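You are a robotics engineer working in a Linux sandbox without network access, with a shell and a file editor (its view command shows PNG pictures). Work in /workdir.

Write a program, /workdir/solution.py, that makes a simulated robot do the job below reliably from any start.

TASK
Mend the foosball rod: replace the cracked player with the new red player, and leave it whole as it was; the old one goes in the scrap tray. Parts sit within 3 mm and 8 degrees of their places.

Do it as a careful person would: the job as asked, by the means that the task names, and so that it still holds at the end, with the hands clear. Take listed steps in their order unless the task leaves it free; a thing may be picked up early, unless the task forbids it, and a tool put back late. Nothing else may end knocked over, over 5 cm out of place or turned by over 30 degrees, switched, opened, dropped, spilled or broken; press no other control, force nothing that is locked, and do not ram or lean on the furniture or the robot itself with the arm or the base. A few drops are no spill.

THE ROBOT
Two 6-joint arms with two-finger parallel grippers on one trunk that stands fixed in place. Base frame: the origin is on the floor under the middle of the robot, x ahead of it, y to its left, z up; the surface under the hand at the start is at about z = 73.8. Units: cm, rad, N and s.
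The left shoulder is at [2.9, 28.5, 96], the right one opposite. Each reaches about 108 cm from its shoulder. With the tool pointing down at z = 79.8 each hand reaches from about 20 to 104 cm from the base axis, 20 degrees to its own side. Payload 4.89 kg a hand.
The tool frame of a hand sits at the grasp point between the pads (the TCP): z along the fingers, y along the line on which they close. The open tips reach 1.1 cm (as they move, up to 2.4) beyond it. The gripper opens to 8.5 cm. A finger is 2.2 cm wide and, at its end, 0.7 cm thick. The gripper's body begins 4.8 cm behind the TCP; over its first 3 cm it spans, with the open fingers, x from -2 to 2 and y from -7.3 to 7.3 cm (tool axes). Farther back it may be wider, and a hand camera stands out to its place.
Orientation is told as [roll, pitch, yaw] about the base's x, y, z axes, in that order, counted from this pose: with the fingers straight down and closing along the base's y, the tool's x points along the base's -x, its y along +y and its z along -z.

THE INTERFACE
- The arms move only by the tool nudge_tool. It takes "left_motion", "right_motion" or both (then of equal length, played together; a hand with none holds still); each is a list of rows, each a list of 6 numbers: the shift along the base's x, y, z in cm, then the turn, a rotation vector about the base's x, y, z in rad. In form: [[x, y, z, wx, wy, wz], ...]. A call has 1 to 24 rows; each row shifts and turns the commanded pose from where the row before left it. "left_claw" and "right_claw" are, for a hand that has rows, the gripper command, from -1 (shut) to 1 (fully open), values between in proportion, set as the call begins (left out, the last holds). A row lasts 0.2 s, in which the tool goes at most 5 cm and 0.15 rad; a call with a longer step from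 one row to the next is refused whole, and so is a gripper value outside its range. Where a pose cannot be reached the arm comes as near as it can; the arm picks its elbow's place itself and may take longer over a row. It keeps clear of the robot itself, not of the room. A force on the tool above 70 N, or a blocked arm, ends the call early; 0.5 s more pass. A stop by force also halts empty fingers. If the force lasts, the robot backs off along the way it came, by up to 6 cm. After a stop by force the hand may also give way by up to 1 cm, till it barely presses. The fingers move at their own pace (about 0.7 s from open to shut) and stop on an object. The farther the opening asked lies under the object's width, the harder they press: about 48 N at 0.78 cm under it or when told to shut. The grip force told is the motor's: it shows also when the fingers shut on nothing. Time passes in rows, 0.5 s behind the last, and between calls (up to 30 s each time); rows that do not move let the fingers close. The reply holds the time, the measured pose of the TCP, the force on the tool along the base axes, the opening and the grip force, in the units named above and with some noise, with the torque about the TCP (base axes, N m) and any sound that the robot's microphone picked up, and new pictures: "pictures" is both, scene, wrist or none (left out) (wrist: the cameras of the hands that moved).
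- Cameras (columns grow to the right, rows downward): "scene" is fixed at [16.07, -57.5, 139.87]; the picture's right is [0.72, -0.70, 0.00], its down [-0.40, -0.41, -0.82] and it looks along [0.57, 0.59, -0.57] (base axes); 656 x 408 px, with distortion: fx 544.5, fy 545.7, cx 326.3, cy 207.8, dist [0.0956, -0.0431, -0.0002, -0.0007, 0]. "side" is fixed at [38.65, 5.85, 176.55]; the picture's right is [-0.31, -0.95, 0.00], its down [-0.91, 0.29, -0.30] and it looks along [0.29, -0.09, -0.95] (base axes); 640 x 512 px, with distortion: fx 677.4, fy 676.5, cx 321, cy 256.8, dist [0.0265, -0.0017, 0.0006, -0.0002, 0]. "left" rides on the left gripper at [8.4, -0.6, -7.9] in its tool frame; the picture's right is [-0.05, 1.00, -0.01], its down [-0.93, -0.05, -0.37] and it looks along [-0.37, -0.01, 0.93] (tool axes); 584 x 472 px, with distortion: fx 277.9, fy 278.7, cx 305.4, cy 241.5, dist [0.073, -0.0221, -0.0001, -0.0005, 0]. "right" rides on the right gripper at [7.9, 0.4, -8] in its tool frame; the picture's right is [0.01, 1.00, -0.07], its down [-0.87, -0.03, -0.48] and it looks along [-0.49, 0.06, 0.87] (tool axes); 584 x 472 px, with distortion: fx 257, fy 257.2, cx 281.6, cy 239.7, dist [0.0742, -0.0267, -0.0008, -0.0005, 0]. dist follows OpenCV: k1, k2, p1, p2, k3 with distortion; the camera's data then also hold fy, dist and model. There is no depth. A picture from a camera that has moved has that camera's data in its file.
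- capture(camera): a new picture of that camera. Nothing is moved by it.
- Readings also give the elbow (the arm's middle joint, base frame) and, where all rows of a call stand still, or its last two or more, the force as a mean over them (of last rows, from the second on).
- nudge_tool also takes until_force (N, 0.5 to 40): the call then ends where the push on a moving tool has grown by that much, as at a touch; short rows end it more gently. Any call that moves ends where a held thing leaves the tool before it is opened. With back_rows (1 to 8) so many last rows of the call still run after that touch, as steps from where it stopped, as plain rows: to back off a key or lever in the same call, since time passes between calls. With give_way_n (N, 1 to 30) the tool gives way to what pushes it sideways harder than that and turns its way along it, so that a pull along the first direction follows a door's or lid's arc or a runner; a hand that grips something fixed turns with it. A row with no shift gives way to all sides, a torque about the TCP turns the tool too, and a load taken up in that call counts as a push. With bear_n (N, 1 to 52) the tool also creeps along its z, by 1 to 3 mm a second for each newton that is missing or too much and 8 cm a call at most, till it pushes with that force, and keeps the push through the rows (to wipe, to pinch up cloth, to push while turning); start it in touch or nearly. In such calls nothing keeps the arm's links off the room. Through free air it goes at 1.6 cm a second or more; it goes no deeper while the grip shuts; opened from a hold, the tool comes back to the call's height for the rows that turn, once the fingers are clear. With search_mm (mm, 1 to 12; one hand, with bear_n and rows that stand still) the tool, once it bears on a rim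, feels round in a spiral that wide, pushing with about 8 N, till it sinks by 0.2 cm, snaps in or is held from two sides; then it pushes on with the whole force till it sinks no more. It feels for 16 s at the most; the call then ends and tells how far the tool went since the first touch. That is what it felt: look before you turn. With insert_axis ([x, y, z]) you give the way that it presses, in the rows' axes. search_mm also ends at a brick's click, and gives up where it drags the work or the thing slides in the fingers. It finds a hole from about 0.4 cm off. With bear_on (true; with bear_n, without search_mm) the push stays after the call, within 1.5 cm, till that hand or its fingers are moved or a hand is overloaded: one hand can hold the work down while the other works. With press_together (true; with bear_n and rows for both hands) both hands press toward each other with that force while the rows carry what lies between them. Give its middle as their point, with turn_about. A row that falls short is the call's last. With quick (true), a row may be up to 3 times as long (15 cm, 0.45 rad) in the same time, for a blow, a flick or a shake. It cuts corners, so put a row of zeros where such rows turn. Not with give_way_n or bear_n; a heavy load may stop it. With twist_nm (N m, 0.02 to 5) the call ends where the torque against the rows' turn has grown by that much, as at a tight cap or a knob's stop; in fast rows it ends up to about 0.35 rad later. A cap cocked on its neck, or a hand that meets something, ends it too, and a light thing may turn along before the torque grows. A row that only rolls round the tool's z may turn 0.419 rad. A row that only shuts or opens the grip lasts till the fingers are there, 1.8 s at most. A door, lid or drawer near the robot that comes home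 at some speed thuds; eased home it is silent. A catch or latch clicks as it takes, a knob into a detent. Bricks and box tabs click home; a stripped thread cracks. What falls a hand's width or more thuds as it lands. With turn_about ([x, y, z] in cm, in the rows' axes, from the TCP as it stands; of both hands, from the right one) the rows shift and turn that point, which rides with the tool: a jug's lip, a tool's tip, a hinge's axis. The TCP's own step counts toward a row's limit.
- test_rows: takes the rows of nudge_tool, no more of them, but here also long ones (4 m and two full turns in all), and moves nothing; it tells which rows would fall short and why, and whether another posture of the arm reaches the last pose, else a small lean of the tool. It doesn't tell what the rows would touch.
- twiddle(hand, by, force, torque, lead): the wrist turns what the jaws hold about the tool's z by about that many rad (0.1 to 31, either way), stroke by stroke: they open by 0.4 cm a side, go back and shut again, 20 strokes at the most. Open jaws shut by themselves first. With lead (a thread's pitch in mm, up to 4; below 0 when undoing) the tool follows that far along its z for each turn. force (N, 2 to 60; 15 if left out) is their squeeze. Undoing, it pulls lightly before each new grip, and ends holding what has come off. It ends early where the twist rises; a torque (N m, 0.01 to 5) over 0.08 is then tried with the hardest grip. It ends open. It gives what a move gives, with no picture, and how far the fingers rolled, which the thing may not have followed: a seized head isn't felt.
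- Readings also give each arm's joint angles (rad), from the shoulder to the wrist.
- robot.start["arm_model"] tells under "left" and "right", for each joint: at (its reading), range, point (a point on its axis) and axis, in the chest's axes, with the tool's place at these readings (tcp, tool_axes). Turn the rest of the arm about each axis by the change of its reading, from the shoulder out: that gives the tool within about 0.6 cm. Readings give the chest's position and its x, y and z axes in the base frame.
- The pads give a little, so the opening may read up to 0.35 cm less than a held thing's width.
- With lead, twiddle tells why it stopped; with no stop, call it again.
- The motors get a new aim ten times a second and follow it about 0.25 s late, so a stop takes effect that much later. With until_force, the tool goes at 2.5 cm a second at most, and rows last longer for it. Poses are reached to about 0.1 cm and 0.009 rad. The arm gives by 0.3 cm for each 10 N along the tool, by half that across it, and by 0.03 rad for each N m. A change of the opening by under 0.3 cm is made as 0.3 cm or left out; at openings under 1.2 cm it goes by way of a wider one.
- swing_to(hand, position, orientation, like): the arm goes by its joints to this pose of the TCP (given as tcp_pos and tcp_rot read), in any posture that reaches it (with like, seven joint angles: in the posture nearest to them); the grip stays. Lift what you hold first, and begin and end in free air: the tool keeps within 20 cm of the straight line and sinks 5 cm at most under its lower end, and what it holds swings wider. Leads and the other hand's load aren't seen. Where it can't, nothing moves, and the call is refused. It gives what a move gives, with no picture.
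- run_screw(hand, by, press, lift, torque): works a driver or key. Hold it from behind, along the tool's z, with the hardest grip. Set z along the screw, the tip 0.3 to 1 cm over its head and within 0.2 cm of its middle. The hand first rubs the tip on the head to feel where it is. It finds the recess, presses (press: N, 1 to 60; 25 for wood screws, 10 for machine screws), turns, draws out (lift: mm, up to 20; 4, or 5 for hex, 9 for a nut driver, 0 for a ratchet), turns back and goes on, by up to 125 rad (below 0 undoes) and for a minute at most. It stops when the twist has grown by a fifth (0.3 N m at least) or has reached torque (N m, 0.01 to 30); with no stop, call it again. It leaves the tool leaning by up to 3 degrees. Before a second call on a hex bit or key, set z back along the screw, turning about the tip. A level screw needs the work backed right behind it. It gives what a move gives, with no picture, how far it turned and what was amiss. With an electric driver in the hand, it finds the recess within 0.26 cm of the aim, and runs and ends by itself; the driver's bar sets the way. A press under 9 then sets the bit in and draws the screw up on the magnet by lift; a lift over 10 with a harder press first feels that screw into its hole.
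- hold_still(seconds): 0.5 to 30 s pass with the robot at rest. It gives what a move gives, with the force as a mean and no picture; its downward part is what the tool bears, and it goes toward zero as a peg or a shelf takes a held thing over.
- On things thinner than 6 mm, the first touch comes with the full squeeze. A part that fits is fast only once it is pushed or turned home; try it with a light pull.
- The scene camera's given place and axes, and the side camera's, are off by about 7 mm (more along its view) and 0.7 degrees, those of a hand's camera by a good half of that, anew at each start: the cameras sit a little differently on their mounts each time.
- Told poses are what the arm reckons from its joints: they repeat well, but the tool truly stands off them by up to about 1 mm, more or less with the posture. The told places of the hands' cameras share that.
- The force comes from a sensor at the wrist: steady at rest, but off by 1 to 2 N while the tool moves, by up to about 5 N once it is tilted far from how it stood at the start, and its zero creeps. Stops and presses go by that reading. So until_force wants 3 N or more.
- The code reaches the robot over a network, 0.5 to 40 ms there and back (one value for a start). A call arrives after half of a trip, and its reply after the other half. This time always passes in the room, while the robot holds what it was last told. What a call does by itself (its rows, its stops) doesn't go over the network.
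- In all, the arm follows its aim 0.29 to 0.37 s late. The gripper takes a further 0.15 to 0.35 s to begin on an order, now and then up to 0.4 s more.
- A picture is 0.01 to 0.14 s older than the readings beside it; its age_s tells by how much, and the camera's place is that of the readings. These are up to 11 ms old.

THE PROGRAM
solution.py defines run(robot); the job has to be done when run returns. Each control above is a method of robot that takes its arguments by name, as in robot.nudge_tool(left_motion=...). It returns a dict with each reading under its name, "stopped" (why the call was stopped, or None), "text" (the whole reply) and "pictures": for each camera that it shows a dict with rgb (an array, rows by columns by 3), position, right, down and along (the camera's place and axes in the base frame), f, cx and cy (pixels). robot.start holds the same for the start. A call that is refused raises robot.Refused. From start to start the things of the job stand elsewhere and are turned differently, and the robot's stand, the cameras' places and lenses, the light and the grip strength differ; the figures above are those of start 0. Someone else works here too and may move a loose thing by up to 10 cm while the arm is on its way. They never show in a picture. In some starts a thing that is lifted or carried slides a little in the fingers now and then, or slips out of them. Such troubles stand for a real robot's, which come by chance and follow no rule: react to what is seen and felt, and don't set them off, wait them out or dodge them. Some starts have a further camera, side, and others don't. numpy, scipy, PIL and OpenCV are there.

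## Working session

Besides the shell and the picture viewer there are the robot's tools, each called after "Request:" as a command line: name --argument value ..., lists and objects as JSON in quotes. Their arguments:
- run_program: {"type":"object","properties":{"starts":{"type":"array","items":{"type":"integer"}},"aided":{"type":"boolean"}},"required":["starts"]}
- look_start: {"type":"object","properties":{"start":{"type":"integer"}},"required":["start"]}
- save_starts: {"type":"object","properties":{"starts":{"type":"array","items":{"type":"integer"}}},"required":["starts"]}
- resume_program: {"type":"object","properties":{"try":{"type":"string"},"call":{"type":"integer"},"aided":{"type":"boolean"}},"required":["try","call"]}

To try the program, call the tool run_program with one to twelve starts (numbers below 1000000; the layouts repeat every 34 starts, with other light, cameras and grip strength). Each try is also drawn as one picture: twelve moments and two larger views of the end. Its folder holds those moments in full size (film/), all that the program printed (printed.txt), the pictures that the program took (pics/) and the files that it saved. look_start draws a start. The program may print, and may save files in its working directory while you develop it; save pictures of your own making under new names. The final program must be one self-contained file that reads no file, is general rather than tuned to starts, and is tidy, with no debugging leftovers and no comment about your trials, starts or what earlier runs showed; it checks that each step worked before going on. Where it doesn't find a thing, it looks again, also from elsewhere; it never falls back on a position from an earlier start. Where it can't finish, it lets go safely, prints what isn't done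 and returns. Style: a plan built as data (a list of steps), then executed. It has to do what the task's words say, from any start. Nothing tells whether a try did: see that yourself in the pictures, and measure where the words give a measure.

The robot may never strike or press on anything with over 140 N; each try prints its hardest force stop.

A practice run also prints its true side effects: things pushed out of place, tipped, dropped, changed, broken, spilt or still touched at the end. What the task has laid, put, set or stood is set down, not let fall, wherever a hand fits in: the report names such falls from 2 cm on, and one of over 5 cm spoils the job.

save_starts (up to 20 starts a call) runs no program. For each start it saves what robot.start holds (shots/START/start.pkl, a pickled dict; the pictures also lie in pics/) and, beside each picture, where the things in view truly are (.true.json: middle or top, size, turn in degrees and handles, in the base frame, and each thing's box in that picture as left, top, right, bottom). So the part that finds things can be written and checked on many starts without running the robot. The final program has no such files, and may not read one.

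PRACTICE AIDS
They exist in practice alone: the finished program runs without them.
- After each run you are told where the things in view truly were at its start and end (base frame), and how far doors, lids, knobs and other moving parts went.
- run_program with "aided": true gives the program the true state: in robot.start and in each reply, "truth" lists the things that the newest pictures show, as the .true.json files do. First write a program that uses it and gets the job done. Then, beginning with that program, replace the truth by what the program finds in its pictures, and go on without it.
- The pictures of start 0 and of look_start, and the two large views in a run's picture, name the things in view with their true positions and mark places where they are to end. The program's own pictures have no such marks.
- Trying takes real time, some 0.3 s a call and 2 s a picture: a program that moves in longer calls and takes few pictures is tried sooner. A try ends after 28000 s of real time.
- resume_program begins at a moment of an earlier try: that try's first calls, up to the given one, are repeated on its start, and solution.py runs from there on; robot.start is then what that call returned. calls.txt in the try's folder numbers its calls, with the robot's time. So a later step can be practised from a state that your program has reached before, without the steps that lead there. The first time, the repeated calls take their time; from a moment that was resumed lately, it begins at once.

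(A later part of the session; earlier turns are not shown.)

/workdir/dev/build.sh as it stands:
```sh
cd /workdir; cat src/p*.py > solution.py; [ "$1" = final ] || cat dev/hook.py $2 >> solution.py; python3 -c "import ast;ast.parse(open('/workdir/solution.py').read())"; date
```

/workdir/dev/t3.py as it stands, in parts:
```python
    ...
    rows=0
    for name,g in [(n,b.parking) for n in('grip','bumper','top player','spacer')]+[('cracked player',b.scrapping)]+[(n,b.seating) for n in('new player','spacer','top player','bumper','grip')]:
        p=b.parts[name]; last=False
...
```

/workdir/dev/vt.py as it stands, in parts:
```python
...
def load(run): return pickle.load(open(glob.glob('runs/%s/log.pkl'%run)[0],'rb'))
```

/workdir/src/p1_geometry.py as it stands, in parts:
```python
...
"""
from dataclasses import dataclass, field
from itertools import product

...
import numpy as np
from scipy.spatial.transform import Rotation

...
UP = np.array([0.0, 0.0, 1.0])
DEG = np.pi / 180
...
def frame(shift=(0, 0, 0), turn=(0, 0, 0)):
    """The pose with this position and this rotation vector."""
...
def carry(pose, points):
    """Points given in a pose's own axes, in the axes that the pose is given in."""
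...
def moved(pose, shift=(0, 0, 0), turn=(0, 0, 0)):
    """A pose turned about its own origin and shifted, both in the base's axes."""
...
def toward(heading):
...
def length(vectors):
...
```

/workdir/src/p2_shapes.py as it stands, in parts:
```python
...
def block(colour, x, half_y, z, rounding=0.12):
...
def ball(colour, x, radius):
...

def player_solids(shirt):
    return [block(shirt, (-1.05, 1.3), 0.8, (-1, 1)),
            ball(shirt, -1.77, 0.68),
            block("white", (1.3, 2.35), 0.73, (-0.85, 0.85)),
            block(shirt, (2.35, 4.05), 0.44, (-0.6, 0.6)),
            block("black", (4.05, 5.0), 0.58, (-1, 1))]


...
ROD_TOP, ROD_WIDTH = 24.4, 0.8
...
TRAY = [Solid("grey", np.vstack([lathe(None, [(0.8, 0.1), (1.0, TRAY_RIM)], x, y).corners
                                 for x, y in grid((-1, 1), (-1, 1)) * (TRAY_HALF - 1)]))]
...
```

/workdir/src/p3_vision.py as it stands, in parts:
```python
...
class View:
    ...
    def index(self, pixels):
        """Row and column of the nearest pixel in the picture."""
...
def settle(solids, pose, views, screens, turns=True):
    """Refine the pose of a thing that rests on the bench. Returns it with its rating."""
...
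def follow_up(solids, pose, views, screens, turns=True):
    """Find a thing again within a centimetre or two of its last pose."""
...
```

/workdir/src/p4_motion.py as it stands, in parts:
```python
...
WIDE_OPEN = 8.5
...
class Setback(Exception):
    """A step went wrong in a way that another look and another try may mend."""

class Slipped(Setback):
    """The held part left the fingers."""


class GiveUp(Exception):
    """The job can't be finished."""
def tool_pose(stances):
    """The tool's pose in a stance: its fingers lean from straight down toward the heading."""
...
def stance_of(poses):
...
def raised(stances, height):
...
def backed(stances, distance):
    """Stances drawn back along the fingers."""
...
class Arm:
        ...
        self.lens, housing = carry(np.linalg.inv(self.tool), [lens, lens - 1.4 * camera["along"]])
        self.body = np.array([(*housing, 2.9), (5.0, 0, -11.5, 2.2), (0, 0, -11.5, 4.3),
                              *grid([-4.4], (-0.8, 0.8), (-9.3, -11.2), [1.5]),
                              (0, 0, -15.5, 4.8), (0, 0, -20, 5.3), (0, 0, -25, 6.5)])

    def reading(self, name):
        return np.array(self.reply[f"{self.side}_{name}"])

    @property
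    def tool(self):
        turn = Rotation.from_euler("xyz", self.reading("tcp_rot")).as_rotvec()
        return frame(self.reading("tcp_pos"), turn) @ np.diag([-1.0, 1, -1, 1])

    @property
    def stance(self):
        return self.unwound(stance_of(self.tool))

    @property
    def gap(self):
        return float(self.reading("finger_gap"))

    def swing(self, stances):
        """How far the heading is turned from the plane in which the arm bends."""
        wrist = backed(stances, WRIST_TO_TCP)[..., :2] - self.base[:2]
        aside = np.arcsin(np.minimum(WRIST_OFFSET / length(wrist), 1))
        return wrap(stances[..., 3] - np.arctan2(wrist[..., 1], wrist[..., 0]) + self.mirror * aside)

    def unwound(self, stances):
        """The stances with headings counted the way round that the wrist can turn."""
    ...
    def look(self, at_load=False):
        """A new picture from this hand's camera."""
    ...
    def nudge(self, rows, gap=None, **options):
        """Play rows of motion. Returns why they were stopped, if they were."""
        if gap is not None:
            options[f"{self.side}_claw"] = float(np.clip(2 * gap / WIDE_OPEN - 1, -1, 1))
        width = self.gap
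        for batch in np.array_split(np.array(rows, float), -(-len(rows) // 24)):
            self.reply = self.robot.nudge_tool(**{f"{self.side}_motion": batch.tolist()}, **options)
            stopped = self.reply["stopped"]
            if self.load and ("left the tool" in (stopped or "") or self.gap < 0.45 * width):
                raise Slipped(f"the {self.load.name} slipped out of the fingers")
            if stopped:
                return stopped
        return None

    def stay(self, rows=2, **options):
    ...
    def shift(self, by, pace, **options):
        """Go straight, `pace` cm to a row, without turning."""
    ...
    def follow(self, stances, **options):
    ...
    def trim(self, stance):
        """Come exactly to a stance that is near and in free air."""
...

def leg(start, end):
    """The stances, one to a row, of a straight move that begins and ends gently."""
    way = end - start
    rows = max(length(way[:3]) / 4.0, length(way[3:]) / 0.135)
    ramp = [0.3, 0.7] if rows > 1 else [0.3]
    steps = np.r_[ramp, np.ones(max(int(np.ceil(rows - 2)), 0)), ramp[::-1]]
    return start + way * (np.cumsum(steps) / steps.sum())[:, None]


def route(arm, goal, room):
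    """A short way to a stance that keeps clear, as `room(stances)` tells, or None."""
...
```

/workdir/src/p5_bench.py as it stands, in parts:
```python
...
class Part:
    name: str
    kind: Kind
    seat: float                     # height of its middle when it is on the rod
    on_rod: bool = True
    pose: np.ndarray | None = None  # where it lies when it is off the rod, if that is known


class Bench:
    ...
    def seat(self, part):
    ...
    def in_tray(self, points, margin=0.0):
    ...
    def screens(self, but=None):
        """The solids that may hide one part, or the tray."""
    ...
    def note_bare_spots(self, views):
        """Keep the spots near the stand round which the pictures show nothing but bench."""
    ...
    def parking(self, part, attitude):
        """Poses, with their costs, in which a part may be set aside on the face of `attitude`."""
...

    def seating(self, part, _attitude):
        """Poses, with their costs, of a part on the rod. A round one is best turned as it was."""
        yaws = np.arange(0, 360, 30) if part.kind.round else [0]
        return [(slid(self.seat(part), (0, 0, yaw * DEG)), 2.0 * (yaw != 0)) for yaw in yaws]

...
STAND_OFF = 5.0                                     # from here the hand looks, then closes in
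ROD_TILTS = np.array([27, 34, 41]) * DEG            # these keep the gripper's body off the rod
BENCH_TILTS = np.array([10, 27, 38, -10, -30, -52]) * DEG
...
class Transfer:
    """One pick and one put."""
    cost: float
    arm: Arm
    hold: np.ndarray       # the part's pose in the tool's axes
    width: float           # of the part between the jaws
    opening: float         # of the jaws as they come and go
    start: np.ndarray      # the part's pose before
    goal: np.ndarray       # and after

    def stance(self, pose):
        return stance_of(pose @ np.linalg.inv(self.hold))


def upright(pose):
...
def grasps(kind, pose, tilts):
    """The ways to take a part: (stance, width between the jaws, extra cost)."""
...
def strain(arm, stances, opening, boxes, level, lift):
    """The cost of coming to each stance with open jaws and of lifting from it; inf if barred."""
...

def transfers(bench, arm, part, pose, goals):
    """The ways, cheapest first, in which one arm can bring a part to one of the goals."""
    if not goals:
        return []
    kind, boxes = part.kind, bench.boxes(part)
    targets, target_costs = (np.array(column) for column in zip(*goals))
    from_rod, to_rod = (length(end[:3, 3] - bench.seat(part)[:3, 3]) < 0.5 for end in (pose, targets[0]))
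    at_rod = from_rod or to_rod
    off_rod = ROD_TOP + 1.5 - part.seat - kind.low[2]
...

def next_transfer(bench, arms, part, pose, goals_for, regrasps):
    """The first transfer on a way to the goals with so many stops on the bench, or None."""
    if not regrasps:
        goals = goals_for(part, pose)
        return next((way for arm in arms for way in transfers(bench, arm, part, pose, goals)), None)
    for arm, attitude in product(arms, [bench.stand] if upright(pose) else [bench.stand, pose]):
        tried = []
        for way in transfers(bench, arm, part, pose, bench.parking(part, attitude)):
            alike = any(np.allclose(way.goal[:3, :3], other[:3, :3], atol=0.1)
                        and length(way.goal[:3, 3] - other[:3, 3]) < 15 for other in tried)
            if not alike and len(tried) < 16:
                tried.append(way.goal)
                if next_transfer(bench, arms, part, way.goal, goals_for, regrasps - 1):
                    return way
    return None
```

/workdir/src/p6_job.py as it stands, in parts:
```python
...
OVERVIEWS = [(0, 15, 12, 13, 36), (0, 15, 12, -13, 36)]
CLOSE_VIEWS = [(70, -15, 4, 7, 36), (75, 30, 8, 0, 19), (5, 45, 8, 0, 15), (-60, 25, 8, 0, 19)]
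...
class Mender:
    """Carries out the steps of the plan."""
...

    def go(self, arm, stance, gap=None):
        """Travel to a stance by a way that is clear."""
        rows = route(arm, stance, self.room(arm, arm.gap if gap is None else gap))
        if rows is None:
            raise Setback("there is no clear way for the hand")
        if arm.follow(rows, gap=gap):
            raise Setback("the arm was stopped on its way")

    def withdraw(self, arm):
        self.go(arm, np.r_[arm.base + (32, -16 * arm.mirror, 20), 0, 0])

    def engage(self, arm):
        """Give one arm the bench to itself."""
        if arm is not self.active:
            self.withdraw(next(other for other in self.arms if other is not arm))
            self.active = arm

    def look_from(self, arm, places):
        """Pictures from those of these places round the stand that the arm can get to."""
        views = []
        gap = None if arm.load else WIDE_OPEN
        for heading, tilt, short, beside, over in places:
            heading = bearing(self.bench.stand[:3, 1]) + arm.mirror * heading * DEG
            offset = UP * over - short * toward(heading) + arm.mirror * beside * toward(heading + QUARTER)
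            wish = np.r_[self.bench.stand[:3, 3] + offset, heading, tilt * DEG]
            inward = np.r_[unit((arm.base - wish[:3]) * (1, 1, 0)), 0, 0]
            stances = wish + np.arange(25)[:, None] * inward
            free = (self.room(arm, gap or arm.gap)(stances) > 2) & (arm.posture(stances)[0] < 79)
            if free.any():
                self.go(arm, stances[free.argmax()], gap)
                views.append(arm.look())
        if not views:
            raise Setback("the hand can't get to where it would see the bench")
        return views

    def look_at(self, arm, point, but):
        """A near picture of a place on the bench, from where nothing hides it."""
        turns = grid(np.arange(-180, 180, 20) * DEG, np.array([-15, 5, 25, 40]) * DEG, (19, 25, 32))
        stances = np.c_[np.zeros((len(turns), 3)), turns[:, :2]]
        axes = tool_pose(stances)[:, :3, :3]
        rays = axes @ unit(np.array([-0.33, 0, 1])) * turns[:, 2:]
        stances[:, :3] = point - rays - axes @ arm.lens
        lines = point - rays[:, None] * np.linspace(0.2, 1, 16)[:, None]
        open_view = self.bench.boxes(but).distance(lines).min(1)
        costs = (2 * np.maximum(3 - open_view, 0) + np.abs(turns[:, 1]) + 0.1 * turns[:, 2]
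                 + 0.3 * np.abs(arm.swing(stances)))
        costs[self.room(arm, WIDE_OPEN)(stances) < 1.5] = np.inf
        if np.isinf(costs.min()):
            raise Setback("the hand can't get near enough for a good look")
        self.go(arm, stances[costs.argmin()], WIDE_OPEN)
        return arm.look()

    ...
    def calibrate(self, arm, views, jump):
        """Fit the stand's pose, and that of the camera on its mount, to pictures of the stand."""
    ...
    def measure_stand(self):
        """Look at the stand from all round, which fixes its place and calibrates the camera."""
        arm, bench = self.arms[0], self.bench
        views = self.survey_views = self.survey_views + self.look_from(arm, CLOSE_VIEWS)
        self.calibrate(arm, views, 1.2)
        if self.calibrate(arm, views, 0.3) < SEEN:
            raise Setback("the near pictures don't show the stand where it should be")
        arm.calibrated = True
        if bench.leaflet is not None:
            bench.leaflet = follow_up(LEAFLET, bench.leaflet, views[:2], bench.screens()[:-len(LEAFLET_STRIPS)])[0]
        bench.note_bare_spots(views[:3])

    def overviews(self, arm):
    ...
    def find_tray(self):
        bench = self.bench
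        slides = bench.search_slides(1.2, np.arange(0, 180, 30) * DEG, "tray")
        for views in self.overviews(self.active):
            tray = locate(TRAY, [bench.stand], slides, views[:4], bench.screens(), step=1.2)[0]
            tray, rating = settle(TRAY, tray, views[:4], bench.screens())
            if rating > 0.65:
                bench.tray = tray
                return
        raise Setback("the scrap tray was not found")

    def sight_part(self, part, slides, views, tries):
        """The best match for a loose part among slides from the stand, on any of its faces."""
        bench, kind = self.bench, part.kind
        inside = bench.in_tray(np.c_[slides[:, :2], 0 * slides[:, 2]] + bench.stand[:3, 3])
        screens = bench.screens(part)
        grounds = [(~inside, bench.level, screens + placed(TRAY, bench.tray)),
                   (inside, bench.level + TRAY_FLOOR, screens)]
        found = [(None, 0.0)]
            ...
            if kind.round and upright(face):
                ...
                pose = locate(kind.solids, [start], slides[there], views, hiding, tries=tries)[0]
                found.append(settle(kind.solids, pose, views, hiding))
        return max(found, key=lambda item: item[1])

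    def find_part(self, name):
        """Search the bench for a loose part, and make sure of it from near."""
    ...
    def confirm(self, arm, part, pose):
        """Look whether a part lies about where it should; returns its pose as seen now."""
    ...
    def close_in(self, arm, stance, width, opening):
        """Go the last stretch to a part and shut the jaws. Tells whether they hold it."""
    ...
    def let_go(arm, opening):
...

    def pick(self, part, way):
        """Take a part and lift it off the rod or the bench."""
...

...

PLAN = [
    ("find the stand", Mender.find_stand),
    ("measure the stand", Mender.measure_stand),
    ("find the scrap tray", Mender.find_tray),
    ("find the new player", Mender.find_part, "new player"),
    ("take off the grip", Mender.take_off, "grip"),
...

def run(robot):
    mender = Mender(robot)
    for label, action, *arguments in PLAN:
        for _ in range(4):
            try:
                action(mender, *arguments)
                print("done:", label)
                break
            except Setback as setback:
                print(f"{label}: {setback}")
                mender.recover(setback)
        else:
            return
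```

```bash
cd /workdir && export OMP_NUM_THREADS=1 OPENBLAS_NUM_THREADS=1; python3 - <<'E'
def sub(f,a,b):
    s=open(f).read(); assert s.count(a)==1,(f,a,s.count(a)); open(f,'w').write(s.replace(a,b))
def between(f,a,b,new):
    s=open(f).read(); i=s.index(a); j=s.index(b,i) if b else len(s); open(f,'w').write(s[:i]+new+s[j:])
open('dev/ed.py','w').write('''def sub(f,a,b):
    f='/workdir/'+f; s=open(f).read(); assert s.count(a)==1,(f,a,s.count(a)); open(f,'w').write(s.replace(a,b))
def between(f,a,b,new):
    f='/workdir/'+f; s=open(f).read(); i=s.index(a); j=s.index(b,i) if b else len(s); open(f,'w').write(s[:i]+new+s[j:])
P1,P2,P3,P4,P5,P6='src/p1_geometry.py src/p2_shapes.py src/p3_vision.py src/p4_motion.py src/p5_bench.py src/p6_job.py'.split()
''')
P2='src/p2_shapes.py';P5='src/p5_bench.py';P6='src/p6_job.py'
sub(P2,'def player_solids(shirt):\n    return [block(shirt, (-1.05, 1.3), 0.8, (-1, 1)),\n            ball(shirt, -1.77, 0.68),','def player_solids(leg):\n    return [block("red", (-1.05, 1.3), 0.8, (-1, 1)),\n            ball("red", -1.77, 0.68),')
sub(P2,'block(shirt, (2.35','block(leg, (2.35')
between(P5,'def transfers(','def next_transfer(','''def lift_for(bench, part, pose):
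    """How far a part has to rise from this pose to be free, and whether it is on the rod there."""
    on_rod = length(pose[:3, 3] - bench.seat(part)[:3, 3]) < 0.5
    return (ROD_TOP + OVER_ROD - part.seat - part.kind.low[2] if on_rod else OVER_BENCH), on_rod


def picks(bench, arm, part, pose, for_rod):
    """The grasps, cheapest first, by which one arm can take a part; they have no goal yet."""
    kind, boxes = part.kind, bench.boxes(part)
    lift, from_rod = lift_for(bench, part, pose)
    at_rod = from_rod or for_rod
    tilts = ROD_TILTS if at_rod else BENCH_TILTS
    starts = [pose] if upright(pose) or kind.press_fit else [pose, pose @ END_FOR_END]
    found = []
    for start in starts if upright(pose) or not for_rod else ():
        for stance, width, cost in grasps(kind, start, tilts):
            for spare, penalty in () if at_rod and width > kind.width else ((2.2, 0), (0.9, 1.5)):
                opening = min(width + spare, WIDE_OPEN)
                effort = strain(arm, stance[None], opening, boxes, bench.level, lift)[0]
                if np.isfinite(effort):
                    found.append(Transfer(cost + penalty + effort + 2 * abs(stance[4] - tilts[0]), arm,
                                          np.linalg.inv(tool_pose(stance)) @ start, width, opening, start))
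                    break
    return sorted(found, key=lambda way: way.cost)


def puts(bench, part, way, goals):
    """The transfers, cheapest first, to those of the goals that can be reached with this grasp."""
    arm = way.arm
    targets, costs = (np.array(column) for column in zip(*goals))
    tools = targets @ np.linalg.inv(way.hold)
    stances = arm.unwound(stance_of(tools))
    sound = np.flatnonzero((np.abs(tools[:, 2, 1]) < 0.05) & (np.abs(stances[:, 4]) < 66 * DEG))
    costs += way.cost + 0.15 * np.abs(stances[:, 3] - arm.unwound(way.stance(way.start))[3])
    costs[sound] += strain(arm, stances[sound], way.opening, bench.boxes(part), bench.level,
                           lift_for(bench, part, targets[0])[0])
    return [replace(way, cost=costs[i], goal=targets[i])
            for i in sound[np.argsort(costs[sound])] if np.isfinite(costs[i])]


def transfers(bench, arm, part, pose, goals):
    """The ways, cheapest first, in which one arm can bring a part to one of the goals."""
    if not goals:
        return []
    grips = picks(bench, arm, part, pose, lift_for(bench, part, goals[0][0])[1])
    useful = islice(filter(None, (puts(bench, part, way, goals) for way in grips)), 6)
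    return sorted(chain(*useful), key=lambda way: way.cost)


''')
sub(P5,"    goal: np.ndarray       # and after","    goal: np.ndarray | None = None")
sub(P5,"ROD_TILTS = np","OVER_ROD, OVER_BENCH = 1.5, 4.0                     # how high a part is lifted before it travels\nEND_FOR_END = frame(turn=(np.pi, 0, 0))\nROD_TILTS = np")
sub(P5,"if that is known\n","if that is known\n    misses: list = field(default_factory=list)    # places where it seemed to lie, but didn't\n")
sub('src/p1_geometry.py',"dataclass, field\nfrom itertools import product","dataclass, field, replace\nfrom itertools import chain, islice, product")
sub(P5,'''    def seating(self''','''    def standing_aside(self, part, _attitude):
        return self.parking(part, self.stand)

    def seating(self''')
between(P6,'    def go(self','    def withdraw','''    def go(self, arm, *stances, gap=None):
        """Travel to the first of these stances to which there is a clear way."""
        room = self.room(arm, arm.gap if gap is None else gap)
        for stance in stances:
            rows = route(arm, stance, room)
            if rows is not None:
                if arm.follow(rows, gap=gap):
                    raise Setback("the arm was stopped on its way")
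                return
        raise Setback("there is no clear way for the hand")

''')
sub(P6,"stances[free.argmax()], gap)","stances[free.argmax()], gap=gap)")
between(P6,"        costs = (2 * np.maximum(3 - open_view","        return arm.look()",'''        costs = (2 * np.maximum(3 - open_view, 0) + np.abs(turns[:, 1]) + 0.1 * turns[:, 2]
                 + strain(arm, stances, WIDE_OPEN, self.bench.boxes(), self.bench.level + 4, 4))
        costs[self.room(arm, WIDE_OPEN)(stances) < 1.5] = np.inf
        self.go(arm, *[stances[i] for i in np.argsort(costs)[:8] if np.isfinite(costs[i])], gap=WIDE_OPEN)
''')
sub(P6,'''                found.append(settle(kind.solids, pose, views, hiding))
''','''                found.append(settle(kind.solids, pose, views, hiding))
                if kind.press_fit and not upright(face):
                    found.append(follow_up(kind.solids, pose @ END_FOR_END, views, hiding))
''')
between(P6,'    def pick(self','PLAN = [','''    def grasp(self, part, way):
        """Take hold of a part, on the rod or on the bench."""
        arm, pose = way.arm, way.start
        self.engage(arm)
        self.go(arm, backed(way.stance(pose), STAND_OFF), gap=way.opening)
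        if not part.on_rod:
            pose = self.confirm(arm, part, pose)
            if length(pose[:3, 3] - way.start[:3, 3]) > 0.7:
                raise Setback(f"the {part.name} has moved")
        held = self.close_in(arm, way.stance(pose), way.width, way.opening)
        part.on_rod, part.pose = False, None
        if not held:
            raise Setback(f"the jaws did not close on the {part.name}")
        arm.load, arm.hold = part, way.hold.copy()
        arm.hold[[0, 2], 3] = (np.linalg.inv(arm.tool) @ pose)[[0, 2], 3]

    def foot_height(self, arm):
        """How high the lowest point of the held part is over the bench."""
        return carry(arm.tool @ arm.hold, arm.load.kind.corners)[:, 2].min() - self.bench.level

    def at_rod(self, arm):
        return length((arm.tool @ arm.hold - self.bench.stand)[:2, 3]) < 1.5

    def lift(self, arm):
        """Raise the held part off the rod or the bench."""
        part = arm.load
        if self.at_rod(arm) and part.kind.press_fit:
            arm.shift(UP * 2, 0.3)
        rise = ROD_TOP + OVER_ROD - self.foot_height(arm) if self.at_rod(arm) else OVER_BENCH
        if rise > 0 and arm.shift(UP * rise, 1.0):
            raise Setback(f"the {part.name} does not come free")
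        self.check_hold(arm)

    def check_hold(self, arm):
        arm.look(at_load=True)

    def lower(self, arm, height, force):
        """Lower the held part until it rests, which it should with its foot at this height.

        Returns how far over that height the foot has stopped.
        """
        drop = self.foot_height(arm) - height
        stops = np.r_[np.linspace(0, max(drop - 0.5, 0), int(max(drop, 0) / 0.5) + 2),
                      max(drop - 0.5, 0) + np.arange(1, 9) * 0.15]
        arm.nudge(np.outer(np.diff(stops), (0, 0, -1, 0, 0, 0)), until_force=force)
        return self.foot_height(arm) - height

    def set_down(self, part, way):
        """Lower the held part until it stands, let go, and look that it stays."""
        arm, bench = way.arm, self.bench
        self.go(arm, raised(stance_of(way.goal @ np.linalg.inv(arm.hold)), OVER_BENCH))
        self.check_hold(arm)
        if bench.in_tray(way.goal[:3, 3]):
            tray, rating = follow_up(TRAY, bench.tray, [arm.look()], bench.screens())
            if rating < 0.5 or length(tray[:3, 3] - bench.tray[:3, 3]) > 1.0:
                raise Setback("the tray is not where it was")
        if self.lower(arm, carry(way.goal, part.kind.corners)[:, 2].min() - bench.level, 4) > 1.0:
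            raise Setback(f"something lies under the {part.name}")
        pose = moved(way.goal, ((arm.tool @ arm.hold)[:3, 3] - way.goal[:3, 3]) * (1, 1, 0))
        self.let_go(arm, way.opening)
        self.confirm(arm, part, pose)

    def thread(self, part, way):
        """Bring the held part over the rod's end and down to its seat."""
        arm = way.arm
        hover = raised(stance_of(way.goal @ np.linalg.inv(arm.hold)),
                       lift_for(self.bench, part, way.goal)[0])
        self.go(arm, hover)
        self.check_hold(arm)
        arm.trim(raised(hover, 0.6 - OVER_ROD))
        arm.shift(UP * (ROD_TOP - 1.0 - self.foot_height(arm)), 0.2, until_force=4)
        for reach in (4, 7):
            if self.foot_height(arm) > ROD_TOP - 0.8:
                arm.stay(bear_n=8, search_mm=reach, insert_axis=[0, 0, -1])
        if self.foot_height(arm) > ROD_TOP - 0.8:
            raise Setback(f"the {part.name} did not go onto the rod")
        self.send_home(part, way)

    def send_home(self, part, way):
        """Slide the held part down the rod to its seat, and let go."""
        arm = way.arm
        short = self.lower(arm, part.seat + part.kind.low[2], 8)
        print("   short %.2f" % short)
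        if part.kind.press_fit:
            for force in (15, 25, 35, 48):
                arm.stay(5, bear_n=force, insert_axis=[0, 0, -1])
            arm.stay(3)
            for _ in range(4):
                arm.nudge([[0, 0, 0.05, 0, 0, 0], [0] * 6, [0] * 6])
        part.on_rod = True
        self.let_go(arm, way.opening)

    def plan_transfer(self, part, goals_for):
        """The next transfer toward the goals, and whether it is the last."""
        pose = self.bench.pose(part)
        for hands, regrasps in ((1, 0), (1, 1), (2, 0), (2, 1), (2, 2)):
            way = next_transfer(self.bench, self.arms[:hands], part, pose, goals_for, regrasps)
            if way:
                return way, not regrasps
        raise GiveUp(f"no hand can move the {part.name} from where it is")

    def bring(self, part, goals_for, put):
        """Bring a part to one of its goals, by way of the bench where it needs another grasp."""
        self.survey_views = []
        for _ in range(4):
            if self.bench.pose(part) is None:
                self.find_part(part.name)
            way, last = self.plan_transfer(part, goals_for)
            self.grasp(part, way)
            self.lift(way.arm)
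            (put if last else self.set_down)(part, way)
            if last:
                return
        raise Setback(f"no good grasp was found for the {part.name}")

    def take_off(self, name):
        self.bring(self.bench.parts[name], self.bench.standing_aside, self.set_down)

    def scrap(self, name):
        self.bring(self.bench.parts[name], self.bench.scrapping, self.set_down)

    def put_on(self, name):
        part = self.bench.parts[name]
        if part.on_rod:      # it may have slipped down the rod, which the jaws will feel
            way = self.plan_transfer(part, self.bench.seating)[0]
            self.grasp(part, way)
            self.send_home(part, way)
        else:
            self.bring(part, self.bench.seating, self.thread)

    def clear_hands(self):
        self.withdraw(self.active)

    def free_hand(self):
        """Empty the working hand after a setback, without letting anything fall."""
        arm, bench = self.active, self.bench
        part = arm and arm.load
        if part and arm.lost_load:
            part.on_rod = self.at_rod(arm)
            self.let_go(arm, 4.5)
            self.robot.hold_still(seconds=2)
        elif part:
            self.lift(arm)
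            self.find_tray()
            held = Transfer(0, arm, arm.hold, arm.gap, min(arm.gap + 1.5, WIDE_OPEN), arm.tool @ arm.hold)
            ways = puts(bench, part, held, bench.standing_aside(part, None) + bench.parking(part, held.start))
            if not ways:
                raise GiveUp(f"there is no free place for the {part.name}")
            self.set_down(part, ways[0])


''')
between(P6,'def run(',None,'''def run(robot):
    mender = Mender(robot)
    for label, action, *arguments in PLAN:
        for _ in range(6):
            try:
                mender.free_hand()
                action(mender, *arguments)
                print("done:", label)
                break
            except Setback as setback:
                print(f"SETBACK {label}: {setback}")
        else:
            return
''')
P4='src/p4_motion.py'
sub(P4,'''        width = self.gap
''','')
sub(P4,'''            if self.load and ("left the tool" in (stopped or "") or self.gap < 0.45 * width):
                raise Slipped(f"the {self.load.name} slipped out of the fingers")
''','''            if self.load and self.lost_load:
                raise Setback(f"the {self.load.name} slipped out of the fingers")
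''')
sub(P4,'''    def swing(self''','''    @property
    def lost_load(self):
        return "left the tool" in (self.reply["stopped"] or "") or self.gap < ROD_WIDTH + 0.25

    def swing(self''')
sub(P4,'''class Slipped(Setback):
    """The held part left the fingers."""


''','')
sub(P6,'''        bench.note_bare_spots(views[:3])
''','')
sub(P6,'''                bench.tray = tray
''','''                bench.tray = tray
                bench.note_bare_spots(views[:3])
''')
E
sed -i 's/b.parking)/b.standing_aside)/' dev/t3.py
(python3 dev/t3.py 0 > v/e.txt &  python3 dev/t3.py 1 > v/o.txt; wait); cat v/e.txt v/o.txt | sort -n
```

```text
0 r 0.88 gr:1.2 bu:2.5 to:3.0 sp:3.4 cr:5.3 ne:2.5 sp:2.1 to:1.6 bu:1.5 gr:0.5 310 6
1 r 0.82 gr:0.9 bu:2.2 to:2.7 sp:3.1 cr:5.1 ne:2.6 sp:2.1 to:1.8 bu:1.5 gr:0.4 302 5
2 r 0.86 gr:1.2 bu:2.4 to:2.8 sp:3.3 cr:5.3 ne:4.1 sp:2.1 to:1.7 bu:1.5 gr:0.5 302 6
3 l 0.94 gr:0.9 bu:2.1 to:2.7 sp:3.1 cr:4.6 ne:3.9 sp:2.1 to:1.9 bu:1.6 gr:0.4 342 6
4 l 0.92 gr:1.0 bu:2.1 to:2.6 sp:3.1 cr:5.3 ne:3.9 sp:2.1 to:1.6 bu:1.4 gr:0.6 345 6
5 r 0.91 gr:0.9 bu:2.2 to:2.8 sp:2.9 cr:4.6 ne:6.2 sp:2.2 to:1.8 bu:1.6 gr:0.4 365 6
6 r 0.89 gr:0.9 bu:2.5 to:2.7 sp:3.1 cr:5.2 ne:2.3 sp:2.2 to:1.8 bu:1.6 gr:0.4 296 6
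7 r 0.88 gr:1.1 bu:2.3 to:2.8 sp:3.4 cr:4.6 ne*:1.7 ne:4.1 sp:2.1 to:1.8 bu:1.6 gr:0.4 359 7
8 l 0.90 gr:1.1 bu:2.5 to:3.1 sp:3.4 cr:4.6 ne:2.5 sp:2.1 to:1.9 bu:1.6 gr:0.4 290 5
9 r 0.95 gr:1.0 bu:2.1 to:2.7 sp:3.2 cr:4.8 ne:3.5 sp:2.2 to:1.8 bu:1.5 gr:0.4 309 6
10 r 0.95 gr:1.0 bu:2.0 to:2.7 sp:3.3 cr:5.4 ne:3.5 sp:1.9 to:1.6 bu:1.4 gr:0.5 324 6
11 r 0.90 gr:1.1 bu:2.5 to:3.3 sp:3.7 cr:4.7 ne:4.1 sp:2.1 to:1.8 bu:1.7 gr:0.4 305 6
12 r 0.93 gr:1.0 bu:2.1 to:2.6 sp:2.9 cr*:4.1 cr(OTHER):7.7 ne*:1.2 ne:6.2 sp:2.0 to:1.6 bu:1.4 gr:0.6 343 18
13 r 0.96 gr:0.9 bu:2.0 to:2.7 sp:3.1 cr:5.3 ne:6.3 sp:2.1! to:1.8 bu:1.5 gr:0.4 305 6
14 r 0.98 gr:0.9 bu:2.2 to:2.7 sp:3.0 cr:4.5 ne:6.4 sp:2.1 to:1.8 bu:1.6 gr:0.4 349 6
15 r 0.89 gr:0.9 bu:2.1 to:2.9 sp:3.2 cr:4.8 ne:3.4 sp:2.1 to:1.8 bu:1.6 gr:0.4 308 5
16 r 0.92 gr:0.9 bu:2.1 to:2.8 sp:3.1 cr:5.2 ne:2.9 sp:2.1 to:1.9 bu:1.6 gr:0.4 326 6
17 l 0.87 gr:1.1 bu:2.2 to:3.1 sp:3.9 cr:4.8 ne:2.7 sp:2.8 to:1.8 bu:1.5 gr:0.4 334 6
18 l 0.92 gr:1.1 bu:1.9 to:2.6 sp:3.2 cr:5.1 ne:3.2 sp:2.0 to:1.5 bu:1.3 gr:0.6 276 5
19 r 0.91 gr:1.0 bu:2.3 to:2.7 sp:3.3 cr:4.7 ne:4.1 sp:2.1 to:1.8 bu:1.6 gr:0.4 300 6
20 r 0.81 gr:1.0 bu:2.7 to:3.4 sp:3.8 cr:4.6 ne:2.8 sp:2.1 to:1.8 bu:1.7 gr:0.4 327 5
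21 l 0.86 gr:0.9 bu:2.3 to:2.9 sp:3.7 cr:4.6 ne:2.4 sp:2.1 to:1.8 bu:1.6 gr:0.4 313 6
22 r 0.91 gr:0.9 bu:2.5 to:3.4 sp:3.1 cr:5.5 ne*:1.3 ne:5.4 sp:2.1 to:2.6 bu:1.8 gr:0.4 307 6
23 r 0.91 gr:0.9 bu:2.2 to:2.6 sp:3.1 cr:4.5 ne:2.7 sp:2.1 to:1.8 bu:1.6 gr:0.4 305 6
24 l 0.89 gr:1.0 bu:2.3 to:2.7 sp:3.4 cr:4.6 ne:2.5 sp:2.1 to:1.9 bu:1.6 gr:0.4 301 6
25 l 0.93 gr:0.9 bu:2.3 to:2.9 sp:3.4 cr:4.5 ne:2.5 sp:2.1 to:1.9 bu:1.6 gr:0.4 316 6
26 r 0.90 gr:0.9 bu:2.2 to:2.8 sp:3.1 cr:4.6 ne:6.1 sp:2.1 to:1.9 bu:1.6 gr:0.4 349 5
27 r 0.93 gr:1.2 bu:2.3 to:2.6 sp:3.1 cr:7.6 ne:4.1 sp:2.0 to:1.6 bu:1.5 gr:0.6 281 5
28 r 0.89 gr:0.9 bu:2.1 to:2.6 sp:3.2 cr:5.3 ne:4.8 sp:2.2 to:1.8 bu:1.5 gr:0.4 290 6
29 r 0.91 gr:1.1 bu:2.6 to:2.8 sp:3.3 cr:5.1 ne:3.9 sp:2.1 to:1.8 bu:1.7 gr:0.5 339 5
30 r 0.89 gr:1.2 bu:2.1 to:2.9 sp:3.3 cr:5.1 ne:3.7 sp:1.9 to:1.8 bu:1.4 gr:0.5 302 5
31 r 0.86 gr:0.9 bu:2.6 to:3.0 sp:3.2 cr:4.6 ne:4.0 sp:2.1 to:1.9 bu:1.7 gr:0.4 344 6
32 r 0.92 gr:1.1 bu:2.4 to:3.2 sp:3.5 cr:5.0 ne:2.4 sp:2.0 to:1.8 bu:1.5 gr:0.5 288 5
33 l 0.89 gr:0.9 bu:2.3 to:2.9 sp:3.3 cr:4.7 ne:3.4 sp:2.1 to:1.8 bu:1.6 gr:0.4 320 6
```

```bash
cd /workdir && export OMP_NUM_THREADS=1 OPENBLAS_NUM_THREADS=1; python3 - <<'E'
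exec(open('dev/ed.py').read())
between(P4,'def leg(',None,'''def rows_for(way):
    """How many rows a change of stance takes at full pace."""
    return np.maximum(length(way[..., :3]) / 4.0, length(way[..., 3:]) / 0.135)


def leg(start, end):
    """The stances, one to a row, of a straight move that begins and ends gently."""
    rows = rows_for(end - start)
    ramp = [0.3, 0.7] if rows > 1 else [0.3]
    steps = np.r_[ramp, np.ones(max(int(np.ceil(rows - 2)), 0)), ramp[::-1]]
    return start + (end - start) * (np.cumsum(steps) / steps.sum())[:, None]


def route(arm, goal, room):
    """A short way to a stance that keeps clear, as `room(stances)` tells, or None."""
    ends = np.array([arm.stance, arm.unwound(goal)])
    room_at_ends = np.clip(room(ends), -0.5, 2.0)

    def free(stances):
        """The clearance wanted grows with the distance from the ends, which may be tight."""
        gone = length((stances[:, None] - ends) * (1, 1, 1, 5, 5))
        return room(stances) > np.minimum((0.7 * room_at_ends - 0.3 + 0.1 * gone).min(1), 2.2)

    @cache
    def clear(i, j):
        count = int(3.3 * rows_for(stops[j] - stops[i])) + 2
        return free(np.linspace(stops[i], stops[j], count)[1:]).all()

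    asides = [0 * UP] + [far * toward(turn * DEG) for far in (7, 18) for turn in range(0, 360, 60)]
    detours = np.array([np.r_[aside + up * UP, 0, 0] for aside in asides for up in (0, 6, 13, 21, 30)])
    detours = np.vstack([end + detours[1:] for end in ends])
    stops = np.vstack([ends, detours[free(detours)]])
    costs = rows_for(stops[:, None] - stops) + 0.02 * length(stops[:, None] - stops) + 2
    while True:
        before = dijkstra(costs, indices=0, return_predecessors=True)[1]
        if before[1] < 0:
            return None
        path = [1]
        while path[0]:
            path.insert(0, before[path[0]])
        blocked = [pair for pair in pairwise(path) if not clear(*pair)]
        if not blocked:
            return np.vstack([leg(stops[i], stops[j]) for i, j in pairwise(path)])
        costs[tuple(np.transpose(blocked))] = np.inf


''')
sub(P1,"from itertools import chain, islice, product","from functools import cache\nfrom itertools import chain, islice, pairwise, product")
sub(P1,"from scipy.spatial","from scipy.sparse.csgraph import dijkstra\nfrom scipy.spatial")
sub(P6,'''            self.active = arm
''','''            self.active = arm
        if not arm.calibrated and self.arms[0].calibrated:
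            self.calibrate(arm, self.look_from(arm, OVERVIEWS + CLOSE_VIEWS), 1.2)
            arm.calibrated = True
''')
E
(python3 dev/t3.py 0 > v/e.txt &  python3 dev/t3.py 1 > v/o.txt; wait); cat v/e.txt v/o.txt | sort -n | awk '{printf "%s:%s/%s%s ", $1, $(NF-1), $NF, ($0 ~ /[!?]/ ? "BAD":"")}'; bash dev/build.sh
```

```text
0:301/4 1:304/4 2:300/5 3:331/4 4:334/4 5:353/6 6:291/4 7:353/6 8:281/4 9:295/5 10:316/5 11:300/4 12:341/15 13:316/5 14:328/4 15:301/5 16:311/4 17:331/7 18:269/4 19:299/5 20:320/4 21:301/4 22:310/5 23:299/6 24:302/4 25:293/4 26:328/4 27:286/4 28:285/5 29:336/4 30:293/4 31:326/4 32:290/4 33:305/5 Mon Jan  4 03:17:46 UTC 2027
```

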